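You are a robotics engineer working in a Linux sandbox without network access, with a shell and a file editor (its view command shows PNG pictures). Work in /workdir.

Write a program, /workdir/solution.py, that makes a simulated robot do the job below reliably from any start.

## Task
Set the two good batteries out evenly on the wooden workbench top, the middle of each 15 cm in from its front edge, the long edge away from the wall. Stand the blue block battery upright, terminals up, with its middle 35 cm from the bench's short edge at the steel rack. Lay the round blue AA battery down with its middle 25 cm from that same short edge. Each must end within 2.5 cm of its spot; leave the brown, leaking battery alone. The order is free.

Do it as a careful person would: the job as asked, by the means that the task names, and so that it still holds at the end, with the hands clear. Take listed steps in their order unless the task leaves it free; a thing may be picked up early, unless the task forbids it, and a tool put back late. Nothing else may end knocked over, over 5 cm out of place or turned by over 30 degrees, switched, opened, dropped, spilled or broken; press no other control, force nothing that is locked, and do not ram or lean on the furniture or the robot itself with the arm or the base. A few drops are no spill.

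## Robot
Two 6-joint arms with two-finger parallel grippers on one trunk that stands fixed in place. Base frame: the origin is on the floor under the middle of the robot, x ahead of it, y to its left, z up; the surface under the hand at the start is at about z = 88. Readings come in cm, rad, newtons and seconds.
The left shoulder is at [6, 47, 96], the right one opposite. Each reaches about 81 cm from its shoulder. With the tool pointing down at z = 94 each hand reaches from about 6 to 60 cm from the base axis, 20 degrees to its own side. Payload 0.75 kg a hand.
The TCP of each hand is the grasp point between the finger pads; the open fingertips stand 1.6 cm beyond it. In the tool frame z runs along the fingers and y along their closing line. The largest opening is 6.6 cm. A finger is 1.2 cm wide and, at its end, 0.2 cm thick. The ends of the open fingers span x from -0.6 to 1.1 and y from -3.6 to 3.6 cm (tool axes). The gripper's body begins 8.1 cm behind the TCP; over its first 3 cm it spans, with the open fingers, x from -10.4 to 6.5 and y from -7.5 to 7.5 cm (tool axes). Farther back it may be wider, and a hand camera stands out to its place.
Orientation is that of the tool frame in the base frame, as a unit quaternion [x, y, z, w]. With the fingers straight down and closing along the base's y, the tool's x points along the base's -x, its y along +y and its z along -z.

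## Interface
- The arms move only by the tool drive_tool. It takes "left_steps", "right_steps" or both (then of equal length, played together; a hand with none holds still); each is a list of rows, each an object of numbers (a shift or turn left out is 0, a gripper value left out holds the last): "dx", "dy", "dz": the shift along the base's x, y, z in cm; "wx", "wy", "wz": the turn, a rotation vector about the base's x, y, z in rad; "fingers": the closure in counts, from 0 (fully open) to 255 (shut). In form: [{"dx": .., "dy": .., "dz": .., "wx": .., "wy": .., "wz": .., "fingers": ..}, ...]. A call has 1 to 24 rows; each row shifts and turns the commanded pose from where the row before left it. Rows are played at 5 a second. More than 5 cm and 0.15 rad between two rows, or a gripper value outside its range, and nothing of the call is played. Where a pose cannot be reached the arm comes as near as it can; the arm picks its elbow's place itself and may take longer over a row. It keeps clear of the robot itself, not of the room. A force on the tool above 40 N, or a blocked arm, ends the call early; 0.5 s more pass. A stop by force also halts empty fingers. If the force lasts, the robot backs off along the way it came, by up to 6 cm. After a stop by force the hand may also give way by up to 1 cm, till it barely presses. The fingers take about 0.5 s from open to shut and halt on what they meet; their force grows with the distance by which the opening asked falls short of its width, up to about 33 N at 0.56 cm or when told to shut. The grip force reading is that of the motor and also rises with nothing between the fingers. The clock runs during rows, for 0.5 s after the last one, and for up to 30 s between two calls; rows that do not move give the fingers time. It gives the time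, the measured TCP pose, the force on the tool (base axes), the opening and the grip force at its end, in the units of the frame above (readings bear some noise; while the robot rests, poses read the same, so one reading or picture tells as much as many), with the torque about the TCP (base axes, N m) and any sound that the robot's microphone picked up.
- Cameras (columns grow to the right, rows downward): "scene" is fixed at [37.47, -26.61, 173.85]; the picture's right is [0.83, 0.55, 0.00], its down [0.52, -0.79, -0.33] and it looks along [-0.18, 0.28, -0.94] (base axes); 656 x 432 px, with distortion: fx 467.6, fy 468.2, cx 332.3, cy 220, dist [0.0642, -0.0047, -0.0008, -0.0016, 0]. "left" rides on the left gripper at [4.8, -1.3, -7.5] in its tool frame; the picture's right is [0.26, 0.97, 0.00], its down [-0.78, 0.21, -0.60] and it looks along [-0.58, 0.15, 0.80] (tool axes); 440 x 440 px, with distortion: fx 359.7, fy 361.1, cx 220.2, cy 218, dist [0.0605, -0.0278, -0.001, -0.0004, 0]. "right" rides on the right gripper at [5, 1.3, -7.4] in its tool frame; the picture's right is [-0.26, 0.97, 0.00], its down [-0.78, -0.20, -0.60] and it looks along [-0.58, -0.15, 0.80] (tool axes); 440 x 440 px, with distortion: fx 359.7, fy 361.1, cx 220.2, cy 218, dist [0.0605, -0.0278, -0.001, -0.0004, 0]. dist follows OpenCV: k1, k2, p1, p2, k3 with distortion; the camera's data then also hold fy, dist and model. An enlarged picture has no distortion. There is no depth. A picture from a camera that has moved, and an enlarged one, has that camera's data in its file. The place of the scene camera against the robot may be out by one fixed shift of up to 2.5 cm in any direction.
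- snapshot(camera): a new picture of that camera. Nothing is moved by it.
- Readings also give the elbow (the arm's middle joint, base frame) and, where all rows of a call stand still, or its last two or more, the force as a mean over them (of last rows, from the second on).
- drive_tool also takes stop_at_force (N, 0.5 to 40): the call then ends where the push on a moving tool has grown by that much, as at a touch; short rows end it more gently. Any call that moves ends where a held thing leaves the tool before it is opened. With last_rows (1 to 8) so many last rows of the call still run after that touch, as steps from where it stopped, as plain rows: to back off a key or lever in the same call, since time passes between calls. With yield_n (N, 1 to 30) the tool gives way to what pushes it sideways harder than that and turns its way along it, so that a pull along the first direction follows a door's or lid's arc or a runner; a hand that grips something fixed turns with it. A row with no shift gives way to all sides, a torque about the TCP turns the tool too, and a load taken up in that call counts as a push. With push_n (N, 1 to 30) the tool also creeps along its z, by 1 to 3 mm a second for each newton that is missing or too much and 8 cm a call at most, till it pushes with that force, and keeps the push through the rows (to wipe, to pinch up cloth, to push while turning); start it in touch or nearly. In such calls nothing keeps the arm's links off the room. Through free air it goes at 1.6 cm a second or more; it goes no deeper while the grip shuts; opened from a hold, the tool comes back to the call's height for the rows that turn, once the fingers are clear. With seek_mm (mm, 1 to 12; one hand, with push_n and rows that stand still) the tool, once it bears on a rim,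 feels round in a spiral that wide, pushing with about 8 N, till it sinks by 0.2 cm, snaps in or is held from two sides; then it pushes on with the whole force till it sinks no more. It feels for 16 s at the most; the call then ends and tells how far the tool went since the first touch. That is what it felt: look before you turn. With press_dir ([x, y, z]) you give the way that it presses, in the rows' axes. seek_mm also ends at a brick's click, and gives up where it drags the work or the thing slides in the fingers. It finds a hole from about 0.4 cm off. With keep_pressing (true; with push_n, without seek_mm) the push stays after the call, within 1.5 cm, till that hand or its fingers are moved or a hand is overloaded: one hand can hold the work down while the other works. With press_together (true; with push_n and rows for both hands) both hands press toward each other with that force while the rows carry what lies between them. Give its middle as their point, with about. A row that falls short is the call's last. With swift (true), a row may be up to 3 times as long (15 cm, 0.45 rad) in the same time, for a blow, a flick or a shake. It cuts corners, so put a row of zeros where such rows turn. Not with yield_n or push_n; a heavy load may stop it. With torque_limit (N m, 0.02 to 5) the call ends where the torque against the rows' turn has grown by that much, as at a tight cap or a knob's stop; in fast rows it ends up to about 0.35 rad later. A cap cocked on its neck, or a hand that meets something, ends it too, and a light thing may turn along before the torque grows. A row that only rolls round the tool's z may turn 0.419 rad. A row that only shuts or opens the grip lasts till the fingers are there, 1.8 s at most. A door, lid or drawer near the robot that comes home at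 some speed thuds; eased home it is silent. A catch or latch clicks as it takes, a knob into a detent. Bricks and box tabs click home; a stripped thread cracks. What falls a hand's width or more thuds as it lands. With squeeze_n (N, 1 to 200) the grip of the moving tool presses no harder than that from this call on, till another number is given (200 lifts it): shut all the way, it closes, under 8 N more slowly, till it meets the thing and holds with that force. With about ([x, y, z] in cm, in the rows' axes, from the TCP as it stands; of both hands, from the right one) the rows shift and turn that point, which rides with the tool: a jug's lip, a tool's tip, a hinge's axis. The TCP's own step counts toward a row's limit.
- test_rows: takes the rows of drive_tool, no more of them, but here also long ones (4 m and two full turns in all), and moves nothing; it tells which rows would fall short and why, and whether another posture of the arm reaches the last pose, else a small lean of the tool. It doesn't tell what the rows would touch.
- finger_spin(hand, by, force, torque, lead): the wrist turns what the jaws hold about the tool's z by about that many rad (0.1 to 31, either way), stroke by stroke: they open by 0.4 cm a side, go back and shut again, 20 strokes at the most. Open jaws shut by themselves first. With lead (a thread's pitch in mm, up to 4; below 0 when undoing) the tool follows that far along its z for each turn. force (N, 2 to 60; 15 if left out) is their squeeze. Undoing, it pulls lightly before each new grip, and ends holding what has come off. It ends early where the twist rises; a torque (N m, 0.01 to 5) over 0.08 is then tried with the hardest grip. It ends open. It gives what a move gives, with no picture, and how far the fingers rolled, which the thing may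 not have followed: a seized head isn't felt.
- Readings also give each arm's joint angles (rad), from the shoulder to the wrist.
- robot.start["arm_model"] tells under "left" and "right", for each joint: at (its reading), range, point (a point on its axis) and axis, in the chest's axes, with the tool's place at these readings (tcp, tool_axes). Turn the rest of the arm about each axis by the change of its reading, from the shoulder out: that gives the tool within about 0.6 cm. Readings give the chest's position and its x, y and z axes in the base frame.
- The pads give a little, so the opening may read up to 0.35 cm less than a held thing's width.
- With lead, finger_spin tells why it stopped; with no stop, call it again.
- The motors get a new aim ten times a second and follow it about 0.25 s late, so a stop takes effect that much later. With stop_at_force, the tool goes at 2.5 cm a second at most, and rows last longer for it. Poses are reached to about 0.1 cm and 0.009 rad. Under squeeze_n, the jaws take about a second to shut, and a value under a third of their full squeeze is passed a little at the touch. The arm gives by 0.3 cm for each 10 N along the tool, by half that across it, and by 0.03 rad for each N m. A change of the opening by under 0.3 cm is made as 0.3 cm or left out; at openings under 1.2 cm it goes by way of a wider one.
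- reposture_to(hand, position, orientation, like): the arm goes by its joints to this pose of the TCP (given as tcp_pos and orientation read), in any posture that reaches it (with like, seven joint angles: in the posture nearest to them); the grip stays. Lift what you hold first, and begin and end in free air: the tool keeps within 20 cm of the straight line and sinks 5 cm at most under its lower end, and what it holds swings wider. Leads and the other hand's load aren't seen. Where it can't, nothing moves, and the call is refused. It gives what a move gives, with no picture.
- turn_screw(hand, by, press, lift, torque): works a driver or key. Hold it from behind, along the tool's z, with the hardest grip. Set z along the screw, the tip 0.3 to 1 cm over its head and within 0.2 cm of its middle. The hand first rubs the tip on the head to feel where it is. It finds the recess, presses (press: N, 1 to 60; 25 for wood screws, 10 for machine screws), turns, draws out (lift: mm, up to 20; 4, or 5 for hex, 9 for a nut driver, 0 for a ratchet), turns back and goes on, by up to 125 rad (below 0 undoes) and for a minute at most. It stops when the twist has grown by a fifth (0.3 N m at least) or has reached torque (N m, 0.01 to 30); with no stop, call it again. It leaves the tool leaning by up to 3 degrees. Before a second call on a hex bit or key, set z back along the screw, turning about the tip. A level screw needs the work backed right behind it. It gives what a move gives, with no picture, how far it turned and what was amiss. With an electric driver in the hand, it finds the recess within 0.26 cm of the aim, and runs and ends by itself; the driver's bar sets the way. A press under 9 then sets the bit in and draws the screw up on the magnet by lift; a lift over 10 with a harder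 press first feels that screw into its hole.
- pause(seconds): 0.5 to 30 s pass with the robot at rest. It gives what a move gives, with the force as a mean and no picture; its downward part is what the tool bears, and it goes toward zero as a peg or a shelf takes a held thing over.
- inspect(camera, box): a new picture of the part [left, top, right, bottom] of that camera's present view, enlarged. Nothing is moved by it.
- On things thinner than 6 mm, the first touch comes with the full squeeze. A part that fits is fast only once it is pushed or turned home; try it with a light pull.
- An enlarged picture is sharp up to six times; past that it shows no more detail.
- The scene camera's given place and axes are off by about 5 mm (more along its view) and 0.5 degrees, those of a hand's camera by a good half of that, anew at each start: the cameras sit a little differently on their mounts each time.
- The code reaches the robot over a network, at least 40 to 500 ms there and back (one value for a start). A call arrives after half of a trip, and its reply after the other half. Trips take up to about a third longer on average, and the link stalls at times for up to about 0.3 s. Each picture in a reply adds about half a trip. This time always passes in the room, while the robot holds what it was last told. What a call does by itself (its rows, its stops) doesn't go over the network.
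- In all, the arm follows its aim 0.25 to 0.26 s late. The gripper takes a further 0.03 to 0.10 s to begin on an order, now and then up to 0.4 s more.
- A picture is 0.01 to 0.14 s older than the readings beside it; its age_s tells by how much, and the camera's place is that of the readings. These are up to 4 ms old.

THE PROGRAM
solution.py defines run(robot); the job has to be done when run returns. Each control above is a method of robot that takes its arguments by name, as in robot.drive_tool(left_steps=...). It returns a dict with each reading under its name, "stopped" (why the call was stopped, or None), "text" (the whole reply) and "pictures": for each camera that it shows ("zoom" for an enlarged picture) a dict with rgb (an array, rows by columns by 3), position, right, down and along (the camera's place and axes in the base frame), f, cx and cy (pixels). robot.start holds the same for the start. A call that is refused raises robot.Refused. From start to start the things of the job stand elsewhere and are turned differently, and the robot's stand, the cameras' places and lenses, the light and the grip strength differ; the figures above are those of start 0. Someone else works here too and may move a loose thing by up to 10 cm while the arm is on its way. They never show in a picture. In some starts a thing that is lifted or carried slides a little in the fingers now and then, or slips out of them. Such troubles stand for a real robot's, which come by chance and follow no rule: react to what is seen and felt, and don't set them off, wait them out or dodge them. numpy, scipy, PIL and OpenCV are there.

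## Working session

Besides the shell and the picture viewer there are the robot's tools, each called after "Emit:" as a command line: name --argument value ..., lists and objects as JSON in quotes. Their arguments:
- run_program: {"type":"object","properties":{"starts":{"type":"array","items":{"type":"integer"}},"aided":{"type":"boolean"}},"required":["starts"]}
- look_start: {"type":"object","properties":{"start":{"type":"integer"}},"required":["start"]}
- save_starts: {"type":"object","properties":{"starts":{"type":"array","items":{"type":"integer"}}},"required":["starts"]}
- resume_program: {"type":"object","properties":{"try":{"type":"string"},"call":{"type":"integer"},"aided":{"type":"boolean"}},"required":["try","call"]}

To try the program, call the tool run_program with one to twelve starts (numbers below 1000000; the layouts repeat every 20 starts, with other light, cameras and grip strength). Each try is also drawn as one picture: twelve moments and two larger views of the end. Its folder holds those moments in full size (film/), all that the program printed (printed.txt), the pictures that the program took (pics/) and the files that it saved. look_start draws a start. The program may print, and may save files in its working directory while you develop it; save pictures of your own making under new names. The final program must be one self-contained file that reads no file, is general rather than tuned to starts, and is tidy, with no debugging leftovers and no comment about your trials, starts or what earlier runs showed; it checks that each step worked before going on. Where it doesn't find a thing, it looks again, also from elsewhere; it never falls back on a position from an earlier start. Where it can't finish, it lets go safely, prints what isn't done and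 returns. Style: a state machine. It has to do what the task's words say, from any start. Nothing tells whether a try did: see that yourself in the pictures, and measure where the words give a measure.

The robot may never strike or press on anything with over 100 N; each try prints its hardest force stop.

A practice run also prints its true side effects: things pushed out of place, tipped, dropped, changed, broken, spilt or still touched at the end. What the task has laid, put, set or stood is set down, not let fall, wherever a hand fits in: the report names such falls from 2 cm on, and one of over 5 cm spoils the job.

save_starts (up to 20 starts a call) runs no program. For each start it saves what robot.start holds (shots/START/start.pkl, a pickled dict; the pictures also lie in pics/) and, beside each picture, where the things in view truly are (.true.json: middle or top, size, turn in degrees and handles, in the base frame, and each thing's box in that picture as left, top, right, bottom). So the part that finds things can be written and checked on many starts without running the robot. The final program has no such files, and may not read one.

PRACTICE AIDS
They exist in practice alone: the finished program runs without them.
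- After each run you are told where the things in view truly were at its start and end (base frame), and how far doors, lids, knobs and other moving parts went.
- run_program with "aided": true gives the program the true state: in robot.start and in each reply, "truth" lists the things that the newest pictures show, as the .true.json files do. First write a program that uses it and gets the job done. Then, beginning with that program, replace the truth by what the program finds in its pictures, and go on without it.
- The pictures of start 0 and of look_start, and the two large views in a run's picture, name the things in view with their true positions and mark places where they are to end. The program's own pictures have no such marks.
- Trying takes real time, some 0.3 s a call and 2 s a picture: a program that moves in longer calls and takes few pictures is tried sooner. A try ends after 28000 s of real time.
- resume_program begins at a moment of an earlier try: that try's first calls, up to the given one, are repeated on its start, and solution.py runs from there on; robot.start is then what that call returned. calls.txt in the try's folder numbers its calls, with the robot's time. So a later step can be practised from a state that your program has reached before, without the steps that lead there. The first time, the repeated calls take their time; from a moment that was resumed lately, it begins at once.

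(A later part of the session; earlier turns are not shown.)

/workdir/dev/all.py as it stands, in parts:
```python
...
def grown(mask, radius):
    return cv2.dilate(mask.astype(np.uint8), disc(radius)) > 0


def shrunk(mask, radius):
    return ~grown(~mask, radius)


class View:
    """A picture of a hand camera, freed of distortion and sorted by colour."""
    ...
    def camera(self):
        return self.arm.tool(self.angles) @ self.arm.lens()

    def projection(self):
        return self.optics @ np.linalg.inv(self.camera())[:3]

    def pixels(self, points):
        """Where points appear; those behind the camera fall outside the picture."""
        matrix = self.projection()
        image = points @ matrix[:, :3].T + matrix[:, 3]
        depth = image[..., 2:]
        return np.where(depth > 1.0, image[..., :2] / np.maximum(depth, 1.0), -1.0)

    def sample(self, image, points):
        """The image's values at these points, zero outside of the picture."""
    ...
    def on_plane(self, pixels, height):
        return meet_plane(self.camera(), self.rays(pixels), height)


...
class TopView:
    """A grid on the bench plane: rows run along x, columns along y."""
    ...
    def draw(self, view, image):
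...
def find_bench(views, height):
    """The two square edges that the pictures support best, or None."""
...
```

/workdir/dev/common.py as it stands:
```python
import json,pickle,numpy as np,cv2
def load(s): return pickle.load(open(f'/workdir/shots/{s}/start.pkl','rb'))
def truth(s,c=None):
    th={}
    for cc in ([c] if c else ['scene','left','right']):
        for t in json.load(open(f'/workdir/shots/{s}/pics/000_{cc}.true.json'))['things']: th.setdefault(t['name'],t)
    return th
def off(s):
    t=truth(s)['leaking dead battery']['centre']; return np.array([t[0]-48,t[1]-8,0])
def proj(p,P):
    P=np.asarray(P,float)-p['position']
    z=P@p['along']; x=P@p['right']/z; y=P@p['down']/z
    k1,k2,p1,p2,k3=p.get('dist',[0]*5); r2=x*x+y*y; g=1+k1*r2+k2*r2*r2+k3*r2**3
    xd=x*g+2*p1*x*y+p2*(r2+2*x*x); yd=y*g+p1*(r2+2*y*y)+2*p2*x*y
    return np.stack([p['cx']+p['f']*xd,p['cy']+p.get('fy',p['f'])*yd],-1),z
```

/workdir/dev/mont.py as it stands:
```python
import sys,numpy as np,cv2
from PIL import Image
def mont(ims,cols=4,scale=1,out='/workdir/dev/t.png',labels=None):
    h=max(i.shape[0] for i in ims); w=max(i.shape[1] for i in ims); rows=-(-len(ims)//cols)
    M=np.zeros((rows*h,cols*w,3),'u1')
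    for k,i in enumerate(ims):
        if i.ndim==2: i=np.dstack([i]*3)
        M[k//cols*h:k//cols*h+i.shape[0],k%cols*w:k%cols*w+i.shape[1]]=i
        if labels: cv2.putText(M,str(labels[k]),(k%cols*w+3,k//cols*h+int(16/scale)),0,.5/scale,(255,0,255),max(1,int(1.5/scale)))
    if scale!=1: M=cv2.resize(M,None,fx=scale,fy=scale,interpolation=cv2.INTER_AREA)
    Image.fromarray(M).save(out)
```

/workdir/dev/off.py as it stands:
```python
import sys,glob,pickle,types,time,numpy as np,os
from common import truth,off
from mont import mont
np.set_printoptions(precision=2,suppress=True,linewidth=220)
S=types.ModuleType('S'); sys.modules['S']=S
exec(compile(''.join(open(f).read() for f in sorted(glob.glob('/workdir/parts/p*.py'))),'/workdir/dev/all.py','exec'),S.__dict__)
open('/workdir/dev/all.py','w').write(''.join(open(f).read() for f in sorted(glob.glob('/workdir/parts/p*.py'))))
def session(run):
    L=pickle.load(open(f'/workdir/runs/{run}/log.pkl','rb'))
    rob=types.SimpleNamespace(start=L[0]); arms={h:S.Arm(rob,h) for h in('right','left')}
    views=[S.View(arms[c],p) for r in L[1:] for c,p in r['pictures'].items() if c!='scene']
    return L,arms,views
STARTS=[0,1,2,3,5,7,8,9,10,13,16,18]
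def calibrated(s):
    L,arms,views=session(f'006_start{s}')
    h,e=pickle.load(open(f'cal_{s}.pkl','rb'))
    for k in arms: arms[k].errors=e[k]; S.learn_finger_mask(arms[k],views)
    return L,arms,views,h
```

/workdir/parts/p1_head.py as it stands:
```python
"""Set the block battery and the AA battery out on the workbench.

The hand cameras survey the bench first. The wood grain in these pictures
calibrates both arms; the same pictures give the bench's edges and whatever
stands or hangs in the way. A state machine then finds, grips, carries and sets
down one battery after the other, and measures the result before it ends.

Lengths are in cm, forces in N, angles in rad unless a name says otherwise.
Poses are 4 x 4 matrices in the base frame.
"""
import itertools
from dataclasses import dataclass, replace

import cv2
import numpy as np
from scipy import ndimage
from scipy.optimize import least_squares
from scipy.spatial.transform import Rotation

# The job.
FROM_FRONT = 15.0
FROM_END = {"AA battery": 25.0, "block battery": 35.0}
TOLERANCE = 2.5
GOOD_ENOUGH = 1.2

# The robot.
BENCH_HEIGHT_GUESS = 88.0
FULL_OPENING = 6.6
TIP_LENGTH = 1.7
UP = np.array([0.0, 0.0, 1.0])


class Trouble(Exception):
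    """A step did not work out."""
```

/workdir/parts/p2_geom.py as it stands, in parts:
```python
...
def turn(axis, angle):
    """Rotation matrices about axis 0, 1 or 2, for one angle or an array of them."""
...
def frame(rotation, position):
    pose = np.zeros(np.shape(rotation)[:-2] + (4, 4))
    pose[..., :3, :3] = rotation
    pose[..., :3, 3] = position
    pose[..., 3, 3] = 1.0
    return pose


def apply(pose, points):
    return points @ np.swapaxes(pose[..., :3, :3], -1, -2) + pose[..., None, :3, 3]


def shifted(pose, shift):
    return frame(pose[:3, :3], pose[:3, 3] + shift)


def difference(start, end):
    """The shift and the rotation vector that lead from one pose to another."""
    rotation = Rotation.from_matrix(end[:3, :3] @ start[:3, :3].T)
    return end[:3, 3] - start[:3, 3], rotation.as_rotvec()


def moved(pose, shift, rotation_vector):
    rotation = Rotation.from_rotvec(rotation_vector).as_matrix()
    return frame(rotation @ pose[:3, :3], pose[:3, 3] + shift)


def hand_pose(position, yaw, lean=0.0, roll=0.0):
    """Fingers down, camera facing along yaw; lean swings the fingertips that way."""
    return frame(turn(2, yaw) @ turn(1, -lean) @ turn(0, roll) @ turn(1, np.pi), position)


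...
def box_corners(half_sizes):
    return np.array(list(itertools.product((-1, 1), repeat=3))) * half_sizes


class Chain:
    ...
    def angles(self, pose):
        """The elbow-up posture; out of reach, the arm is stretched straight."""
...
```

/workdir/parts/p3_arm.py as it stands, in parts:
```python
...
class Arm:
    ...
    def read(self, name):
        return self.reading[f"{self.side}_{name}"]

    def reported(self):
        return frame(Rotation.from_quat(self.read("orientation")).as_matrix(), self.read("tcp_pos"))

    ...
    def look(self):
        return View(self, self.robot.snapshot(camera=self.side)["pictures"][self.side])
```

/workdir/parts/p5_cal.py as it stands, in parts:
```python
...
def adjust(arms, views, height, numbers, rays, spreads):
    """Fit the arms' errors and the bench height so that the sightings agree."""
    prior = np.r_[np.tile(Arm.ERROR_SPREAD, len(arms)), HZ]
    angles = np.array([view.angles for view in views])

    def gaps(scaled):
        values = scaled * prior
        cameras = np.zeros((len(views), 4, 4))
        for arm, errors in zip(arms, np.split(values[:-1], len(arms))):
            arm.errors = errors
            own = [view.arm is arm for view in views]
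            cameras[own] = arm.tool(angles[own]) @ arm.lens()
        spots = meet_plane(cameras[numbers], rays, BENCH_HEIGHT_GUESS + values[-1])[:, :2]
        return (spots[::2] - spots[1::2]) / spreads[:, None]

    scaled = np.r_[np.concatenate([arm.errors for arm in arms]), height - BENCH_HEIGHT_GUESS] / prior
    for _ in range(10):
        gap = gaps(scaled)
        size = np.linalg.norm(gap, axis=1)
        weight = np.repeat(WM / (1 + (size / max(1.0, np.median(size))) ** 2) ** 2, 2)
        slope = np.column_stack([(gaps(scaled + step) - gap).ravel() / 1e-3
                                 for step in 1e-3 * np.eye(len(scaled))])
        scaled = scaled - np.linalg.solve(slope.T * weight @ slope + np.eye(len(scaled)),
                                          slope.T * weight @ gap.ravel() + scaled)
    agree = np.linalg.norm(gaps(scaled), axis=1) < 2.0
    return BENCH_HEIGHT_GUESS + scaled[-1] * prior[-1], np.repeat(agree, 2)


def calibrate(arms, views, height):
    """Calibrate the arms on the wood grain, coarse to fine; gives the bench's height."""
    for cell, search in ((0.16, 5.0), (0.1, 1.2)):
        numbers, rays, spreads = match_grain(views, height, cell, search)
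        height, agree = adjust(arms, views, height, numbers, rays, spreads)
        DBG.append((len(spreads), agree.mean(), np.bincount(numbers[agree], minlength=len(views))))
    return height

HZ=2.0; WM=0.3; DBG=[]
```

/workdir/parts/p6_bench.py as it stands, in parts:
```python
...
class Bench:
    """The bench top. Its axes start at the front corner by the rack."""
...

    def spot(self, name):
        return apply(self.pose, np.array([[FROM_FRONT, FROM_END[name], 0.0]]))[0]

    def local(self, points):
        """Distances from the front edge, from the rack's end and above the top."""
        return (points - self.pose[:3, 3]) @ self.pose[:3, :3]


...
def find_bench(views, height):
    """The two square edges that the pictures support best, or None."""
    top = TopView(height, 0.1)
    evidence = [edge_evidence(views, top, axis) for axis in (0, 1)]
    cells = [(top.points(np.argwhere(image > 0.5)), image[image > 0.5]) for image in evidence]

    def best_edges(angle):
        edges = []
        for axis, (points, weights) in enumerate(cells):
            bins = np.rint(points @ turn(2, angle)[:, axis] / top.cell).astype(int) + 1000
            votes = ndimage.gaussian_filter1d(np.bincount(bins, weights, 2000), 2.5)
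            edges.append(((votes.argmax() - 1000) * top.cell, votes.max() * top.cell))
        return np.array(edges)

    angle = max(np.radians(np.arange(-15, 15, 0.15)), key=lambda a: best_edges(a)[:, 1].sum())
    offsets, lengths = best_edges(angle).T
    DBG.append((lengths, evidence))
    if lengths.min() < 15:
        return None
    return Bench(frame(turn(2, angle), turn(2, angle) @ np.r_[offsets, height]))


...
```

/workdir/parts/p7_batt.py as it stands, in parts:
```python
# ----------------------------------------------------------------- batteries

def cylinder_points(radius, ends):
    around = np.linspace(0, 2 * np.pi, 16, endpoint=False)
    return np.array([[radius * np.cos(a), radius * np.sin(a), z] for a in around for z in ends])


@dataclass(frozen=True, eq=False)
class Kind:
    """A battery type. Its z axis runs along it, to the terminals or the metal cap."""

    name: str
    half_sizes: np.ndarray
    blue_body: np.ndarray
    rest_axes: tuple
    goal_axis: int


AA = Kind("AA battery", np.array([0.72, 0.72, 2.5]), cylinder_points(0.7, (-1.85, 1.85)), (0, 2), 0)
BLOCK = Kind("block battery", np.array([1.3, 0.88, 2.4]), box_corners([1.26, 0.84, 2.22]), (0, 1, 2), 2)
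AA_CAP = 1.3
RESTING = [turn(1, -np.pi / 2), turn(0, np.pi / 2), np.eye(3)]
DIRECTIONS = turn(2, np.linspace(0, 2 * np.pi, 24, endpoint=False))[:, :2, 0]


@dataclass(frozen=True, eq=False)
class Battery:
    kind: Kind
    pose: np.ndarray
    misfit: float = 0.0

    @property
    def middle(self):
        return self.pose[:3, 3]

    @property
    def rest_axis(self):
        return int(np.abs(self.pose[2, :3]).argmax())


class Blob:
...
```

View /workdir/dev/t.png

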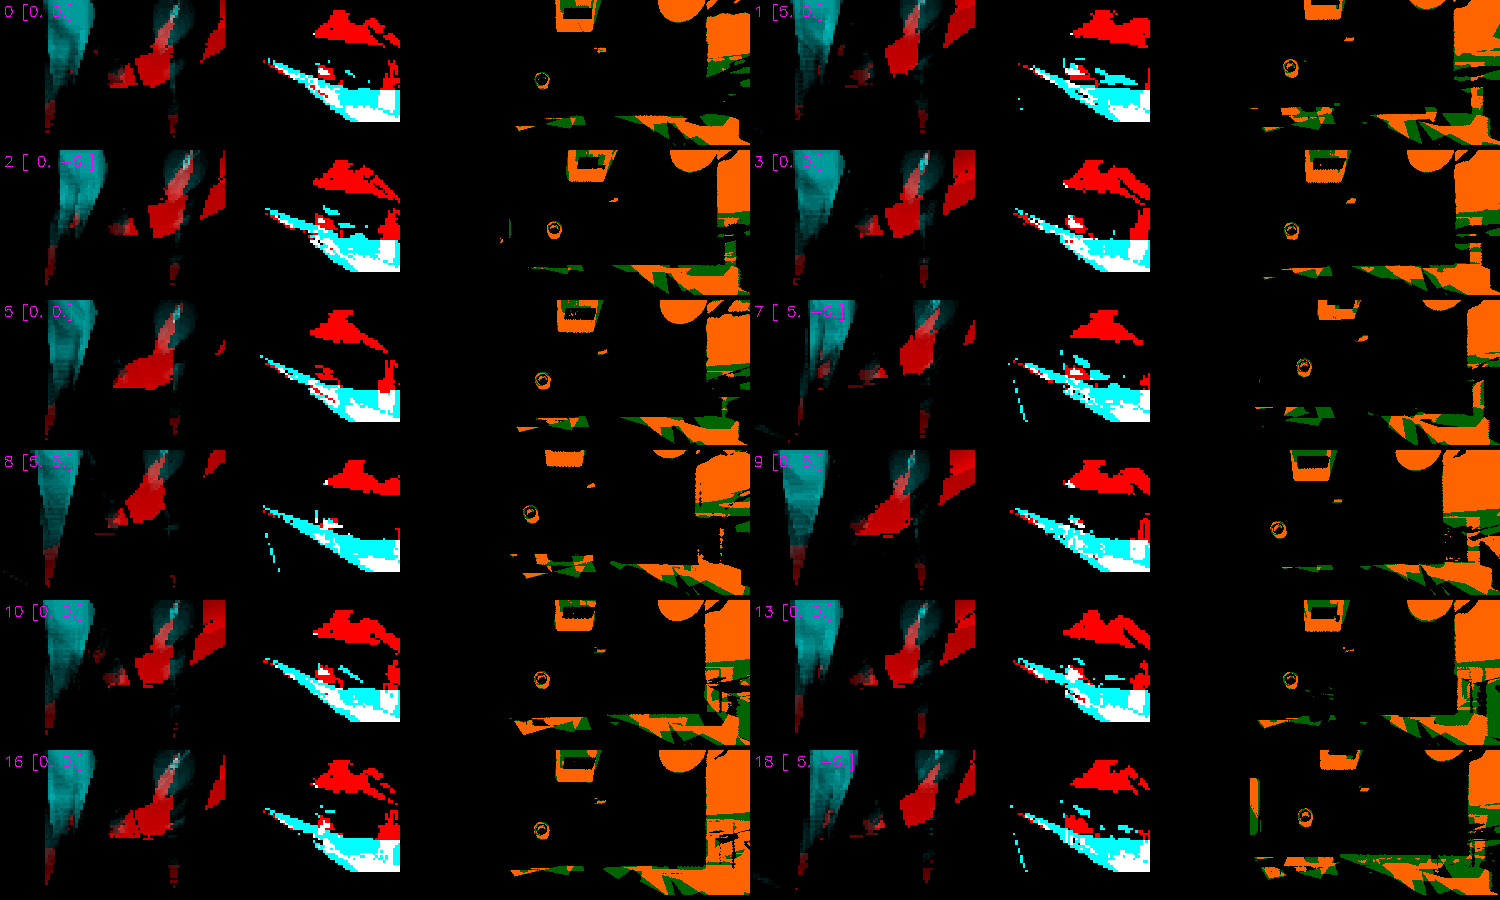

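```bash
cd /workdir/dev; cat > t6.py <<'E'
from off import *
import cv2
from scipy import ndimage
ims=[];lab=[]
for s in STARTS:
    L,arms,views,h=calibrated(s); b=S.find_bench(views,h); o=off(s); t=time.time()
    G=np.mgrid[15:75:1.,-45:45:1.,1:50:1.].transpose(1,2,3,0)+[0,0,h]
    red=np.zeros(G.shape[:3]);other=red.copy(); D=np.zeros(G.shape); wood=red>0
    for v in views:
        r=v.sample(S.grown(v.red,2),G); red+=r
        d=G-v.camera()[:3,3]; D+=r[...,None]*d/np.linalg.norm(d,axis=-1,keepdims=True)
        other+=v.sample(~S.grown(v.red,2)&~v.arm.finger_mask&(v.brightness>.3),G)
    may=(red>=1)&(other<=0.34*red)
    T=S.TopView(h+.7,.4); st=np.zeros(T.shape); foot=st>0; clear=st>0
    for v in views:
        foot|=T.draw(v,v.red)>.5; clear|=T.draw(v,v.wood)>.5
    foot=S.grown(foot&~clear,3)
    ij=np.rint((G[:,:,0,:2]-T.ORIGIN)/T.cell).astype(int).clip(0,np.array(T.shape)-1)
    F=foot[ij[...,0],ij[...,1]]
    stand=np.minimum.accumulate(may|(G[...,2]<h+4),axis=2)&may&F[...,None]
    hang=may&(np.linalg.norm(D,axis=-1)<red*np.cos(np.radians(17)))
    lab_,n=ndimage.label(hang); hang&=np.bincount(lab_.ravel())[lab_]>300
    occ=stand|hang
    hi=occ[...,20:]; low=np.where(hi.any(2),80+8*np.argmax(hi,2),0)
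    im=np.dstack([low,occ[...,:20].sum(2)*12,stand[...,:20].sum(2)*12]).clip(0,255).astype('u1')[::-1,::-1]
    side=(occ[:,:45].any(1).T[::-1]*255).astype('u1'); side2=(occ[:,45:].any(1).T[::-1]*255).astype('u1')
    sd=np.dstack([side,side2,side2])
    im=cv2.resize(im,None,fx=4,fy=4,interpolation=0); sd=cv2.resize(sd,None,fx=4,fy=4,interpolation=0)
    ims+=[im,sd]; lab+=[f'{s} {o[:2]}','']
    P=G[occ]-o; P=P[P[:,2]>h+28]; P=P[P[:,1]<0]; print(s,time.time()-t,occ.sum(),P.min(0),P.max(0))
mont(ims,4,1,labels=lab)
E
python t6.py
```

```text
0 0.4642014503479004 5322 [ 40. -24. 121.] [ 60. -10. 133.]
1 0.45972204208374023 4710 [ 40.   -23.   119.06] [ 68.   -10.   133.06]
2 0.5001921653747559 5917 [ 40.   -27.   118.97] [ 70.   -10.   132.97]
3 0.4637110233306885 5655 [ 40.   -23.   117.97] [ 69.   -10.   132.97]
5 0.46799516677856445 5066 [ 39.   -25.   117.23] [ 69.   -10.   133.23]
7 0.465425968170166 4627 [ 40.   -26.   119.89] [ 66.   -11.   132.89]
8 0.48238205909729004 4206 [ 41.   -26.   119.92] [ 66.   -11.   132.92]
9 0.47203779220581055 4994 [ 41.   -24.   120.94] [ 61.    -3.   132.94]
10 0.4720745086669922 5519 [ 40.   -24.   119.94] [ 65.   -10.   132.94]
13 0.4622480869293213 5766 [ 40.  -23.  118.8] [ 68.  -10.  132.8]
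16 0.46585798263549805 5298 [ 41.   -24.   118.16] [ 68.   -10.   133.16]
18 0.47913503646850586 4839 [ 40.   -26.   120.02] [ 64.   -11.   133.02]
```

View /workdir/dev/t.png

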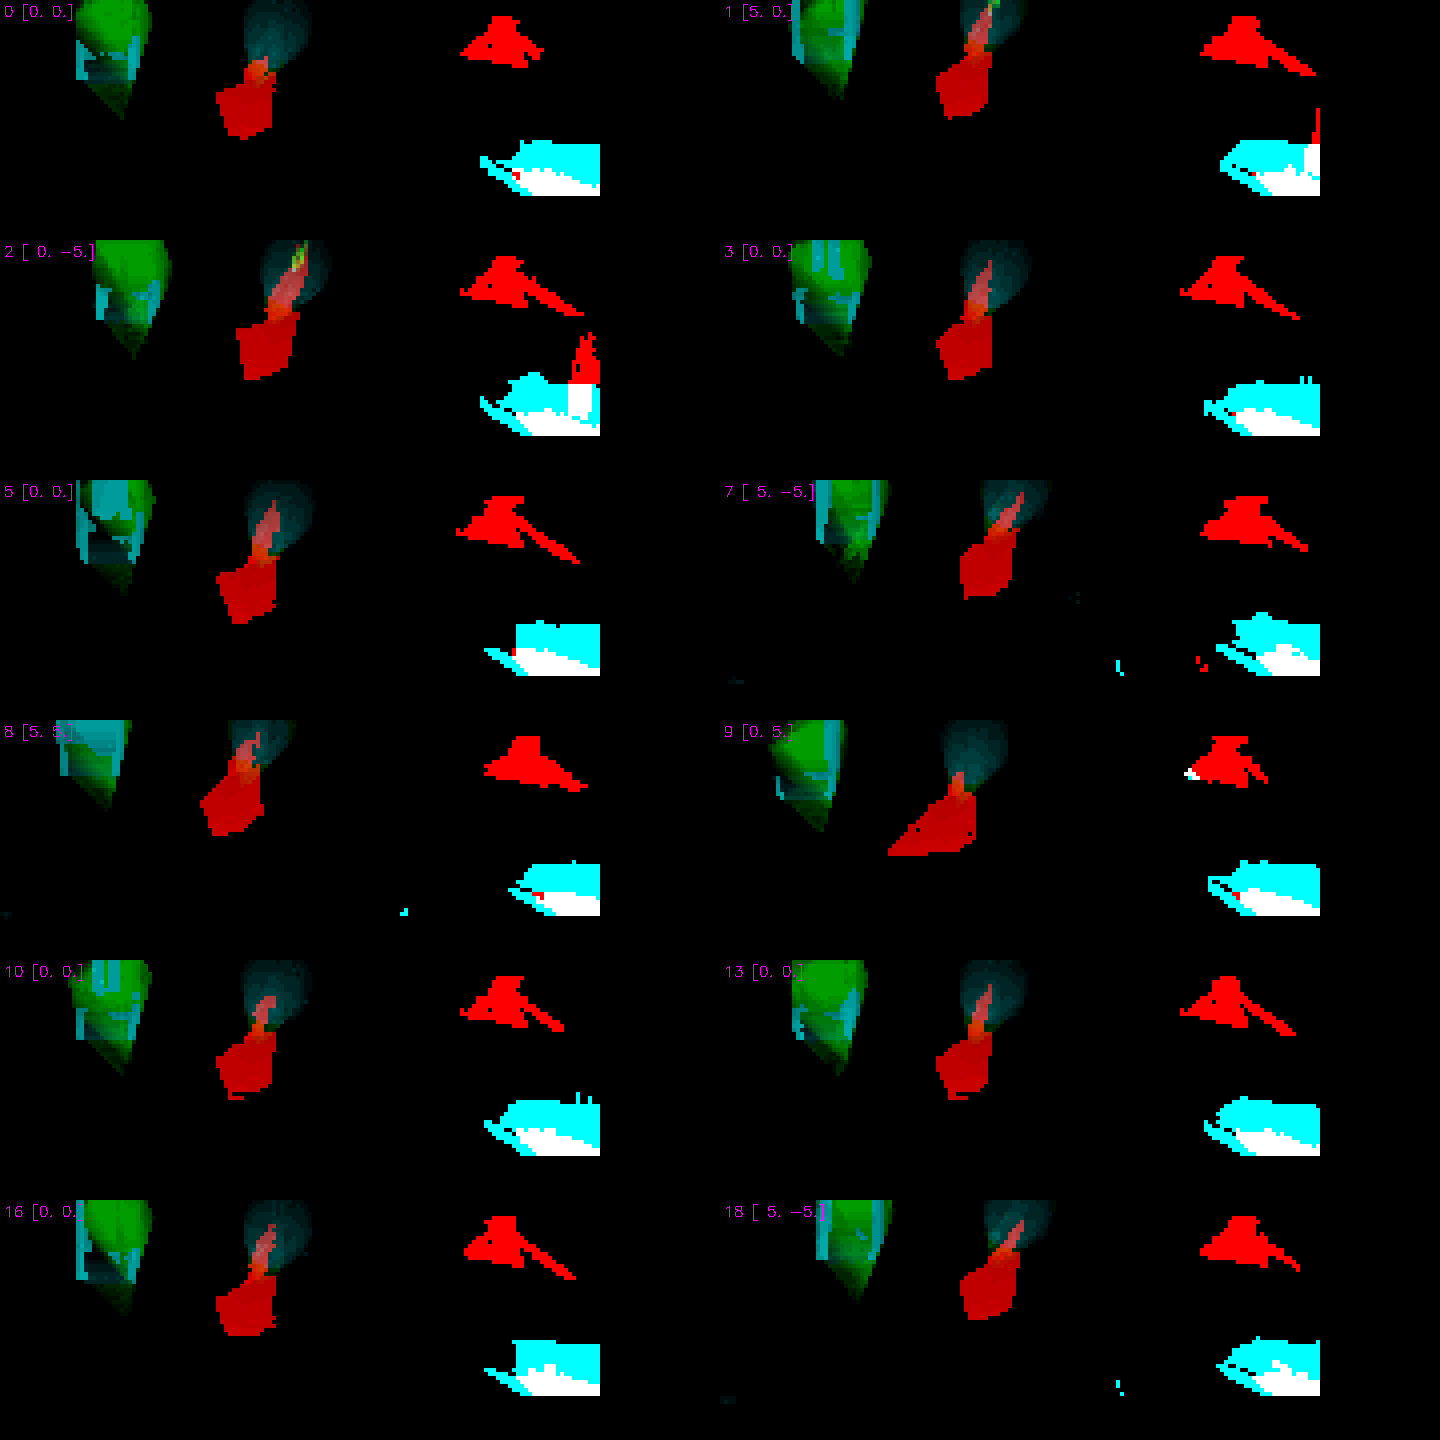

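```bash
cd /workdir; python - <<'E'
import re
def sub(f,a,b):
    s=open(f).read(); assert a in s,(f,a); open(f,'w').write(s.replace(a,b))
sub('parts/p5_cal.py',"len(arms)), HZ]","len(arms)), 2.0]")
sub('parts/p5_cal.py',"WM /","0.3 /")
sub('parts/p5_cal.py',"""        DBG.append((len(spreads), agree.mean(), np.bincount(numbers[agree], minlength=len(views))))
    return height

HZ=2.0; WM=0.3; DBG=[]""","""    if agree.mean() < 0.8:
        raise Trouble("the pictures of the bench top do not agree")
    return height


""")
sub('parts/p5_cal.py',"    return BENCH_HEIGHT_GUESS + scaled[-1] * prior[-1], np.repeat(agree, 2)","    return BENCH_HEIGHT_GUESS + scaled[-1] * prior[-1], agree")
sub('parts/p6_bench.py',"    DBG.append((lengths, evidence))\n","")
sub('parts/p6_bench.py',"""        return None
    return Bench(frame(turn(2, angle), turn(2, angle) @ np.r_[offsets, height]))""","""        raise Trouble("the bench's edges are not in view")
    return Bench(frame(turn(2, angle), turn(2, angle) @ np.r_[offsets + EDGE_ROUNDING, height]))""")
sub('parts/p6_bench.py',"support best, or None.","support best.")
sub('parts/p6_bench.py',"""    def spot(self, name):
        return apply(self.pose, np.array([[FROM_FRONT, FROM_END[name], 0.0]]))[0]
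""","""    def point(self, from_front, from_end):
        return (self.pose @ [from_front, from_end, 0.0, 1.0])[:3]

    def spot(self, kind):
        return self.point(FROM_FRONT, FROM_END[kind.name])
""")
sub('parts/p1_head.py',"GOOD_ENOUGH = 1.2\n","GOOD_ENOUGH = 1.0\nEDGE_ROUNDING = 0.6     # the flat top begins this far inside the board's outline\n")
sub('parts/p1_head.py',"from scipy.spatial.transform","from scipy.spatial import cKDTree\nfrom scipy.spatial.transform")
sub('parts/p1_head.py',"import itertools\n","import enum\nimport itertools\nfrom collections import Counter\n")
sub('parts/p2_geom.py','''def hand_pose(''','''def between(start, end, fractions):
    """Poses on the straight way from one pose to another."""
    shift, rotation = difference(start, end)
    turns = Rotation.from_rotvec(np.outer(fractions, rotation)).as_matrix()
    return frame(turns @ start[:3, :3], start[:3, 3] + np.outer(fractions, shift))


def hand_pose(''')
sub('parts/p2_geom.py',"    return frame(pose[:3, :3], pose[:3, 3] + shift)","    return frame(pose[..., :3, :3], pose[..., :3, 3] + shift)")
sub('parts/p3_arm.py','''        return View(self, self.robot.snapshot(camera=self.side)["pictures"][self.side])

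''','''        return View(self, self.robot.snapshot(camera=self.side)["pictures"][self.side])

    def drive(self, rows):
        for first in range(0, len(rows), 24):
            try:
                self.reading = self.robot.drive_tool(
                    **{f"{self.side}_steps": rows[first:first + 24]})
            except self.robot.Refused as refusal:
                self.command = self.reported()
                raise Trouble(f"the {self.side} arm refused a move: {refusal}")
            if self.reading["stopped"]:
                self.command = self.reported()
                raise Trouble(f"the {self.side} arm stopped: {self.reading['stopped']}")

    def nudge(self, shift, rotation=(0.0, 0.0, 0.0), pace=1.0):
        """Shift and turn the commanded pose, starting and ending gently."""
        count = np.ceil(max(np.linalg.norm(shift) / 2.2, np.linalg.norm(rotation) / 0.093) / pace)
        shares = np.diff(-np.cos(np.linspace(0, np.pi, max(int(count), 2) + 1)) / 2)
        steps = np.outer(np.r_[shares, 0, 0], np.r_[shift, rotation]).tolist()
        self.command = moved(self.command, shift, rotation)
        self.drive([dict(zip(("dx", "dy", "dz", "wx", "wy", "wz"), step)) for step in steps])

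    def move(self, pose, pace=1.0):
        self.nudge(*difference(self.command, self.chain.pose(self.angles(pose))), pace)

    def lower(self, pose, beyond=0.0):
        """Feel the way down to a pose, or a little beyond; tells whether the hand met something.

        The joints' friction leaves the hand off its command and shows in the force
        reading, so each step starts from the measured pose and only a rise counts.
        """
        self.move(shifted(pose, 2.2 * UP), pace=0.4)
        for _ in range(14):
            before, force = self.pose(), self.read("contact_force")[2]
            shift, rotation = difference(before, pose)
            gap = -shift[2]
            if gap + beyond < 0.1:
                break
            step = min(gap + beyond, max(0.35, 0.4 * gap))
            if gap > 1.3:
                self.nudge(np.r_[shift[:2], -step], 0.8 * rotation)
            else:
                self.nudge(-step * UP)
            rise = self.read("contact_force")[2] - force
            short = step - (before[2, 3] - self.pose()[2, 3])
            DEBUG("   low %.2f step %.2f short %.2f rise %.1f F %s err %s" % (gap, step, short, rise, self.read("contact_force"), np.round(difference(self.pose(), pose)[0], 2)))
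            if rise > 9.0 or (rise > 3.5 and short > 0.1):
                return True
        return False

    def set_opening(self, opening):
        """Move the fingers slowly, so that they neither knock nor fling anything."""
        count = int(abs(opening - self.read("width")) / 0.5) + 1
        openings = np.linspace(self.read("width"), opening, count + 1)[1:]
        closures = np.clip(255 * (1 - openings / FULL_OPENING), 0, 255).round().tolist()
        self.drive([{"fingers": closure} for closure in closures] + [{"dx": 0.0}] * 2)


''')
open('parts/p7_batt.py','w').write('''# ----------------------------------------------------------------- batteries

def rings(radius, levels, middles=((0.0, 0.0),)):
    around = np.linspace(0, 2 * np.pi, 16, endpoint=False)
    return np.array([[x + radius * np.cos(a), y + radius * np.sin(a), z]
                     for x, y in middles for z in levels for a in around])


@dataclass(frozen=True, eq=False)
class Kind:
    """A battery type. Its z axis runs along it, to the terminals or the metal cap."""

    name: str
    half_sizes: np.ndarray
    blue_body: np.ndarray
    metal: np.ndarray
    metal_only_from_front: bool
    rest_axes: tuple
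    stands: bool


AA = Kind("AA battery", np.array([0.72, 0.72, 2.5]), rings(0.68, (-2.5, 1.17)),
          rings(0.3, (1.6, 2.1)), metal_only_from_front=False, rest_axes=(0, 2), stands=False)
BLOCK = Kind("block battery", np.array([1.3, 0.88, 2.4]),
             box_corners([1.23, 0.8, 2.16]) - 0.12 * UP,
             rings(0.15, (2.25,), ((-0.63, 0.0), (0.63, 0.0))),
             metal_only_from_front=True, rest_axes=(0, 1, 2), stands=True)
KINDS = (AA, BLOCK)
RESTING = (turn(1, -np.pi / 2), turn(0, np.pi / 2), np.eye(3))
DIRECTIONS = turn(2, np.linspace(0, 2 * np.pi, 24, endpoint=False))[:, :2, 0]
GOOD_FIT = 0.2


@dataclass(frozen=True, eq=False)
class Battery:
    kind: Kind
    pose: np.ndarray
    misfit: float = 0.0

    @property
    def middle(self):
        return self.pose[:3, 3]

    @property
    def rest_axis(self):
        return int(np.abs(self.pose[2, :3]).argmax())

    @property
    def half_height(self):
        return self.kind.half_sizes[self.rest_axis]

    @property
    def right_way_up(self):
        return self.pose[2, 2] > 0.9 if self.kind.stands else abs(self.pose[2, 2]) < 0.3

    def distance(self, point):
        return np.linalg.norm((self.middle - point)[:2])

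    def corners(self):
        return apply(self.pose, box_corners(self.kind.half_sizes))

    def flipped(self):
        """The same blue body with the metal at its other end."""
        pose = self.pose @ frame(turn(0, np.pi), 2 * self.kind.blue_body.mean(0))
        pose[2, 3] = self.middle[2]
        return replace(self, pose=pose)


class Blob:
    """A blue patch in a picture.

    Glossy faces mirror the wood, and fingers may hide a part. So the battery's
    outline lies between two bounds: the blue, and all around it that is no wood.
    """

    def __init__(self, view, blue, place):
        self.view, self.place, self.projection = view, place, view.projection()
        self.pixel_size = (self.projection @ np.r_[place, 1])[2] / view.optics[0, 0]
        self.area = blue.sum() * self.pixel_size ** 2

        distance = cv2.distanceTransform((~blue).astype(np.uint8), cv2.DIST_L2, 3) * self.pixel_size
        around = (distance > 0.5) & (distance < 1.5)
        wood = around & view.wood
        self.on_wood = wood.sum() > 0.25 * around.sum()
        level = np.median(view.brightness[wood]) if wood.any() else 1.0
        self.wood_warmth = np.median(view.warmth[wood]) if wood.any() else 0.15
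        no_wood = (view.brightness < 0.72 * level) | (view.warmth < 0.02) | ~view.inside
        labels, _ = ndimage.label(no_wood & (distance < 3.0))
        self.least, self.most = self.extent(blue), self.extent(np.isin(labels, labels[blue]))
        cut_off = grown(~view.inside, 1) & grown(blue, 2)
        if cut_off.any():
            self.most[self.extent(cut_off) > self.least - 10] = np.inf
        self.trust = 0.3 / (1 + ((self.most - self.least) * self.pixel_size / 0.7) ** 2)

    @staticmethod
    def extent(mask):
        return (np.argwhere(mask)[:, ::-1] @ DIRECTIONS.T).max(0) + 0.5

    def misfit(self, points):
        """How far the outline of these points lies off the patch, in each direction."""
        image = points @ self.projection[:, :3].T + self.projection[:, 3]
        extent = (image[:, :2] / image[:, 2:] @ DIRECTIONS.T).max(0)
        beyond = extent - np.clip(extent, self.least, self.most)
        return (beyond + self.trust * (extent - self.least)) * self.pixel_size

    def metal(self, battery):
        """For each visible point of the battery's metal end, whether it looks grey."""
        view, points = self.view, apply(battery.pose, battery.kind.metal)
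        sight = view.camera()[:3, 3] - battery.middle
        if (battery.kind.metal_only_from_front
                and sight @ battery.pose[:3, 2] < 0.2 * np.linalg.norm(sight)):
            return np.zeros(0, bool)
        warmth = view.sample(view.warmth, points[view.sample(~view.arm.finger_mask, points)])
        return (warmth > -0.06) & (warmth < self.wood_warmth - 0.05)


def blue_patches(view):
    cores = grown(shrunk((view.warmth < -0.09) & (view.rgb[..., 2] > 45) & view.inside, 1), 1)
    blue = grown(cores, 2) & (view.warmth < -0.04)
    labels, count = ndimage.label(grown(blue, 6))
    return [blue & (labels == label) for label in range(1, count + 1)]


def blue_blobs(view, bench):
    """The blue patches of a battery's size that lie on the bench."""
    blobs = []
    for patch in blue_patches(view):
        middle = np.argwhere(patch)[:, ::-1].mean(0, keepdims=True)
        place = view.on_plane(middle, bench.height + 1.5)[0]
        from_front, from_end, _ = bench.local(place)
        if -3 < from_front < 50 and -3 < from_end < 110 and (view.pixels(place) > 0).all():
            blobs.append(Blob(view, patch, place))
    return [blob for blob in blobs if blob.on_wood and 1.0 < blob.area < 24.0]


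def refit(battery, blobs):
    """The battery, shifted and turned on the bench until its outline suits the patches."""
    def pose_of(values):
        return frame(turn(2, values[2]) @ battery.pose[:3, :3], battery.middle + [*values[:2], 0])

    def misfits(values):
        points = apply(pose_of(values), battery.kind.blue_body)
        return np.concatenate([blob.misfit(points) for blob in blobs])

    fit = least_squares(misfits, np.zeros(3), method="lm", max_nfev=80)
    return Battery(battery.kind, pose_of(fit.x), float(np.sqrt(np.mean(fit.fun ** 2))))


def metal_evidence(battery, blobs):
    grey = np.concatenate([blob.metal(battery) for blob in blobs])
    return grey.mean() - 0.25 if len(grey) else 0.0


def identify(blobs, height):
    """Which battery these patches show, and how it rests."""
    place = np.mean([blob.place[:2] for blob in blobs], axis=0)
    guesses = [Battery(kind, frame(turn(2, yaw) @ RESTING[axis],
                                   [*place, height + kind.half_sizes[axis]]))
               for kind in KINDS for axis in kind.rest_axes for yaw in np.radians([0, 60, 120])]
    best = min((refit(guess, blobs) for guess in guesses), key=lambda battery: battery.misfit)
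    return max((best, best.flipped()), key=lambda battery: metal_evidence(battery, blobs))


def sightings(views, bench):
    """The patches in these views, grouped by place; at most one of each view in a group."""
    groups = []
    blobs = [blob for view in views for blob in blue_blobs(view, bench)]
    for blob in sorted(blobs, key=lambda blob: blob.pixel_size):
        near = [group for group in groups if np.linalg.norm(group[0].place - blob.place) < 3.0]
        if not near:
            groups.append([blob])
        elif all(other.view is not blob.view for other in near[0]):
            near[0].append(blob)
    return groups


''')
E
cd dev; cat > t3.py <<'E'
from off import *
import itertools
S.DEBUG=print
for s in STARTS:
    L,arms,views,h=calibrated(s); t=time.time()
    b=S.find_bench(views,h); o=off(s); T=truth(s)
    for g in S.sightings(views,b):
        f=S.identify(g[:4],h); n='aa battery' if f.kind is S.AA else 'block battery'
        c=np.array(T[n]['centre'])-o-[22.2,-34.4,88]
        ev=[(round(S.metal_evidence(f,[q]),2),round(S.metal_evidence(f.flipped(),[q]),2)) for q in g[:4]]
        print(s,n[:2],len(g),f.right_way_up,'%.2f'%f.misfit,(b.local(f.middle)-c),np.array(ev).ravel())
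    print('   %.1f s'%(time.time()-t))
E
python t3.py
```

```text
0 bl 5 True 0.06 [-0.01 -0.06  0.  ] [0.53 0.   0.   0.   0.69 0.   0.75 0.  ]
0 aa 7 True 0.03 [ 0.01 -0.17  0.02] [ 0.41 -0.06  0.75 -0.12  0.75 -0.19  0.56 -0.09]
   1.1 s
1 aa 8 True 0.02 [-0.09 -0.12  0.02] [ 0.75  0.    0.69  0.    0.44 -0.12  0.34  0.09]
1 bl 5 True 0.05 [-0.21 -0.1   0.  ] [0.34 0.   0.31 0.   0.16 0.   0.28 0.  ]
   1.0 s
2 bl 3 True 0.05 [-0.06 -0.15  0.  ] [0.12 0.   0.75 0.   0.69 0.  ]
2 aa 7 True 0.03 [-0.07 -0.26  0.02] [ 0.41  0.06  0.75 -0.09  0.75 -0.25  0.75 -0.03]
   1.0 s
3 bl 7 True 0.05 [ 0.06 -0.1   0.  ] [0.75 0.   0.41 0.   0.75 0.   0.69 0.  ]
3 aa 8 True 0.02 [-0.01 -0.17  0.02] [ 0.38  0.03  0.69 -0.12  0.75 -0.12  0.53  0.  ]
   0.9 s
5 bl 5 True 0.03 [-0.21 -0.16  0.  ] [0.75 0.   0.65 0.   0.75 0.   0.59 0.  ]
5 aa 8 True 0.02 [-0.08 -0.22  0.02] [ 0.75 -0.09  0.75  0.17  0.38  0.16  0.47 -0.03]
   1.0 s
7 bl 4 True 0.04 [-0.01 -0.27  0.  ] [0.59 0.   0.62 0.   0.72 0.   0.56 0.  ]
7 aa 8 True 0.03 [-0.08 -0.25  0.02] [0.62 0.   0.47 0.09 0.06 0.03 0.5  0.2 ]
   1.0 s
8 aa 8 True 0.04 [-0.1  -0.08  0.02] [ 0.    0.    0.66 -0.12  0.75 -0.12  0.75 -0.25]
8 bl 7 True 0.06 [-0.11 -0.03  0.  ] [0.72 0.   0.66 0.   0.75 0.   0.72 0.  ]
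   1.0 s
9 aa 8 True 0.05 [-0.09 -0.13  0.02] [ 0.44  0.06  0.56 -0.06  0.75 -0.06  0.75 -0.25]
9 bl 7 True 0.04 [-0.05  0.08  0.  ] [0.   0.   0.75 0.   0.72 0.   0.34 0.  ]
   1.0 s
10 aa 7 True 0.02 [-0.02 -0.19  0.02] [ 0.   -0.25  0.   -0.16  0.   -0.25  0.   -0.25]
10 bl 7 True 0.03 [-0.07 -0.21  0.  ] [0.   0.   0.75 0.   0.47 0.   0.62 0.  ]
   1.0 s
13 aa 9 True 0.06 [-0.04 -0.1   0.02] [ 0.   -0.16  0.53 -0.09  0.53 -0.16  0.   -0.25]
13 bl 4 True 0.09 [-0.02 -0.1   0.  ] [0.5  0.   0.72 0.   0.75 0.   0.   0.  ]
   1.0 s
16 bl 7 True 0.05 [-0.25 -0.11  0.  ] [0.59 0.   0.31 0.   0.75 0.   0.47 0.  ]
16 aa 8 True 0.06 [-0.14 -0.12  0.02] [ 0.47 -0.09  0.46 -0.1   0.75 -0.09  0.75 -0.25]
   1.1 s
18 bl 1 False 0.70 [-22.89 -34.36  -1.1 ] [0.31 0.  ]
18 aa 9 True 0.01 [-0.11 -0.15  0.02] [ 0.59  0.    0.62 -0.09  0.62 -0.06  0.75 -0.12]
18 bl 1 False 1.84 [-23.18  -2.09  -1.52] [0.28 0.  ]
18 bl 5 True 0.05 [-0.09 -0.12  0.  ] [0.34 0.   0.22 0.   0.12 0.   0.   0.  ]
   1.2 s
```

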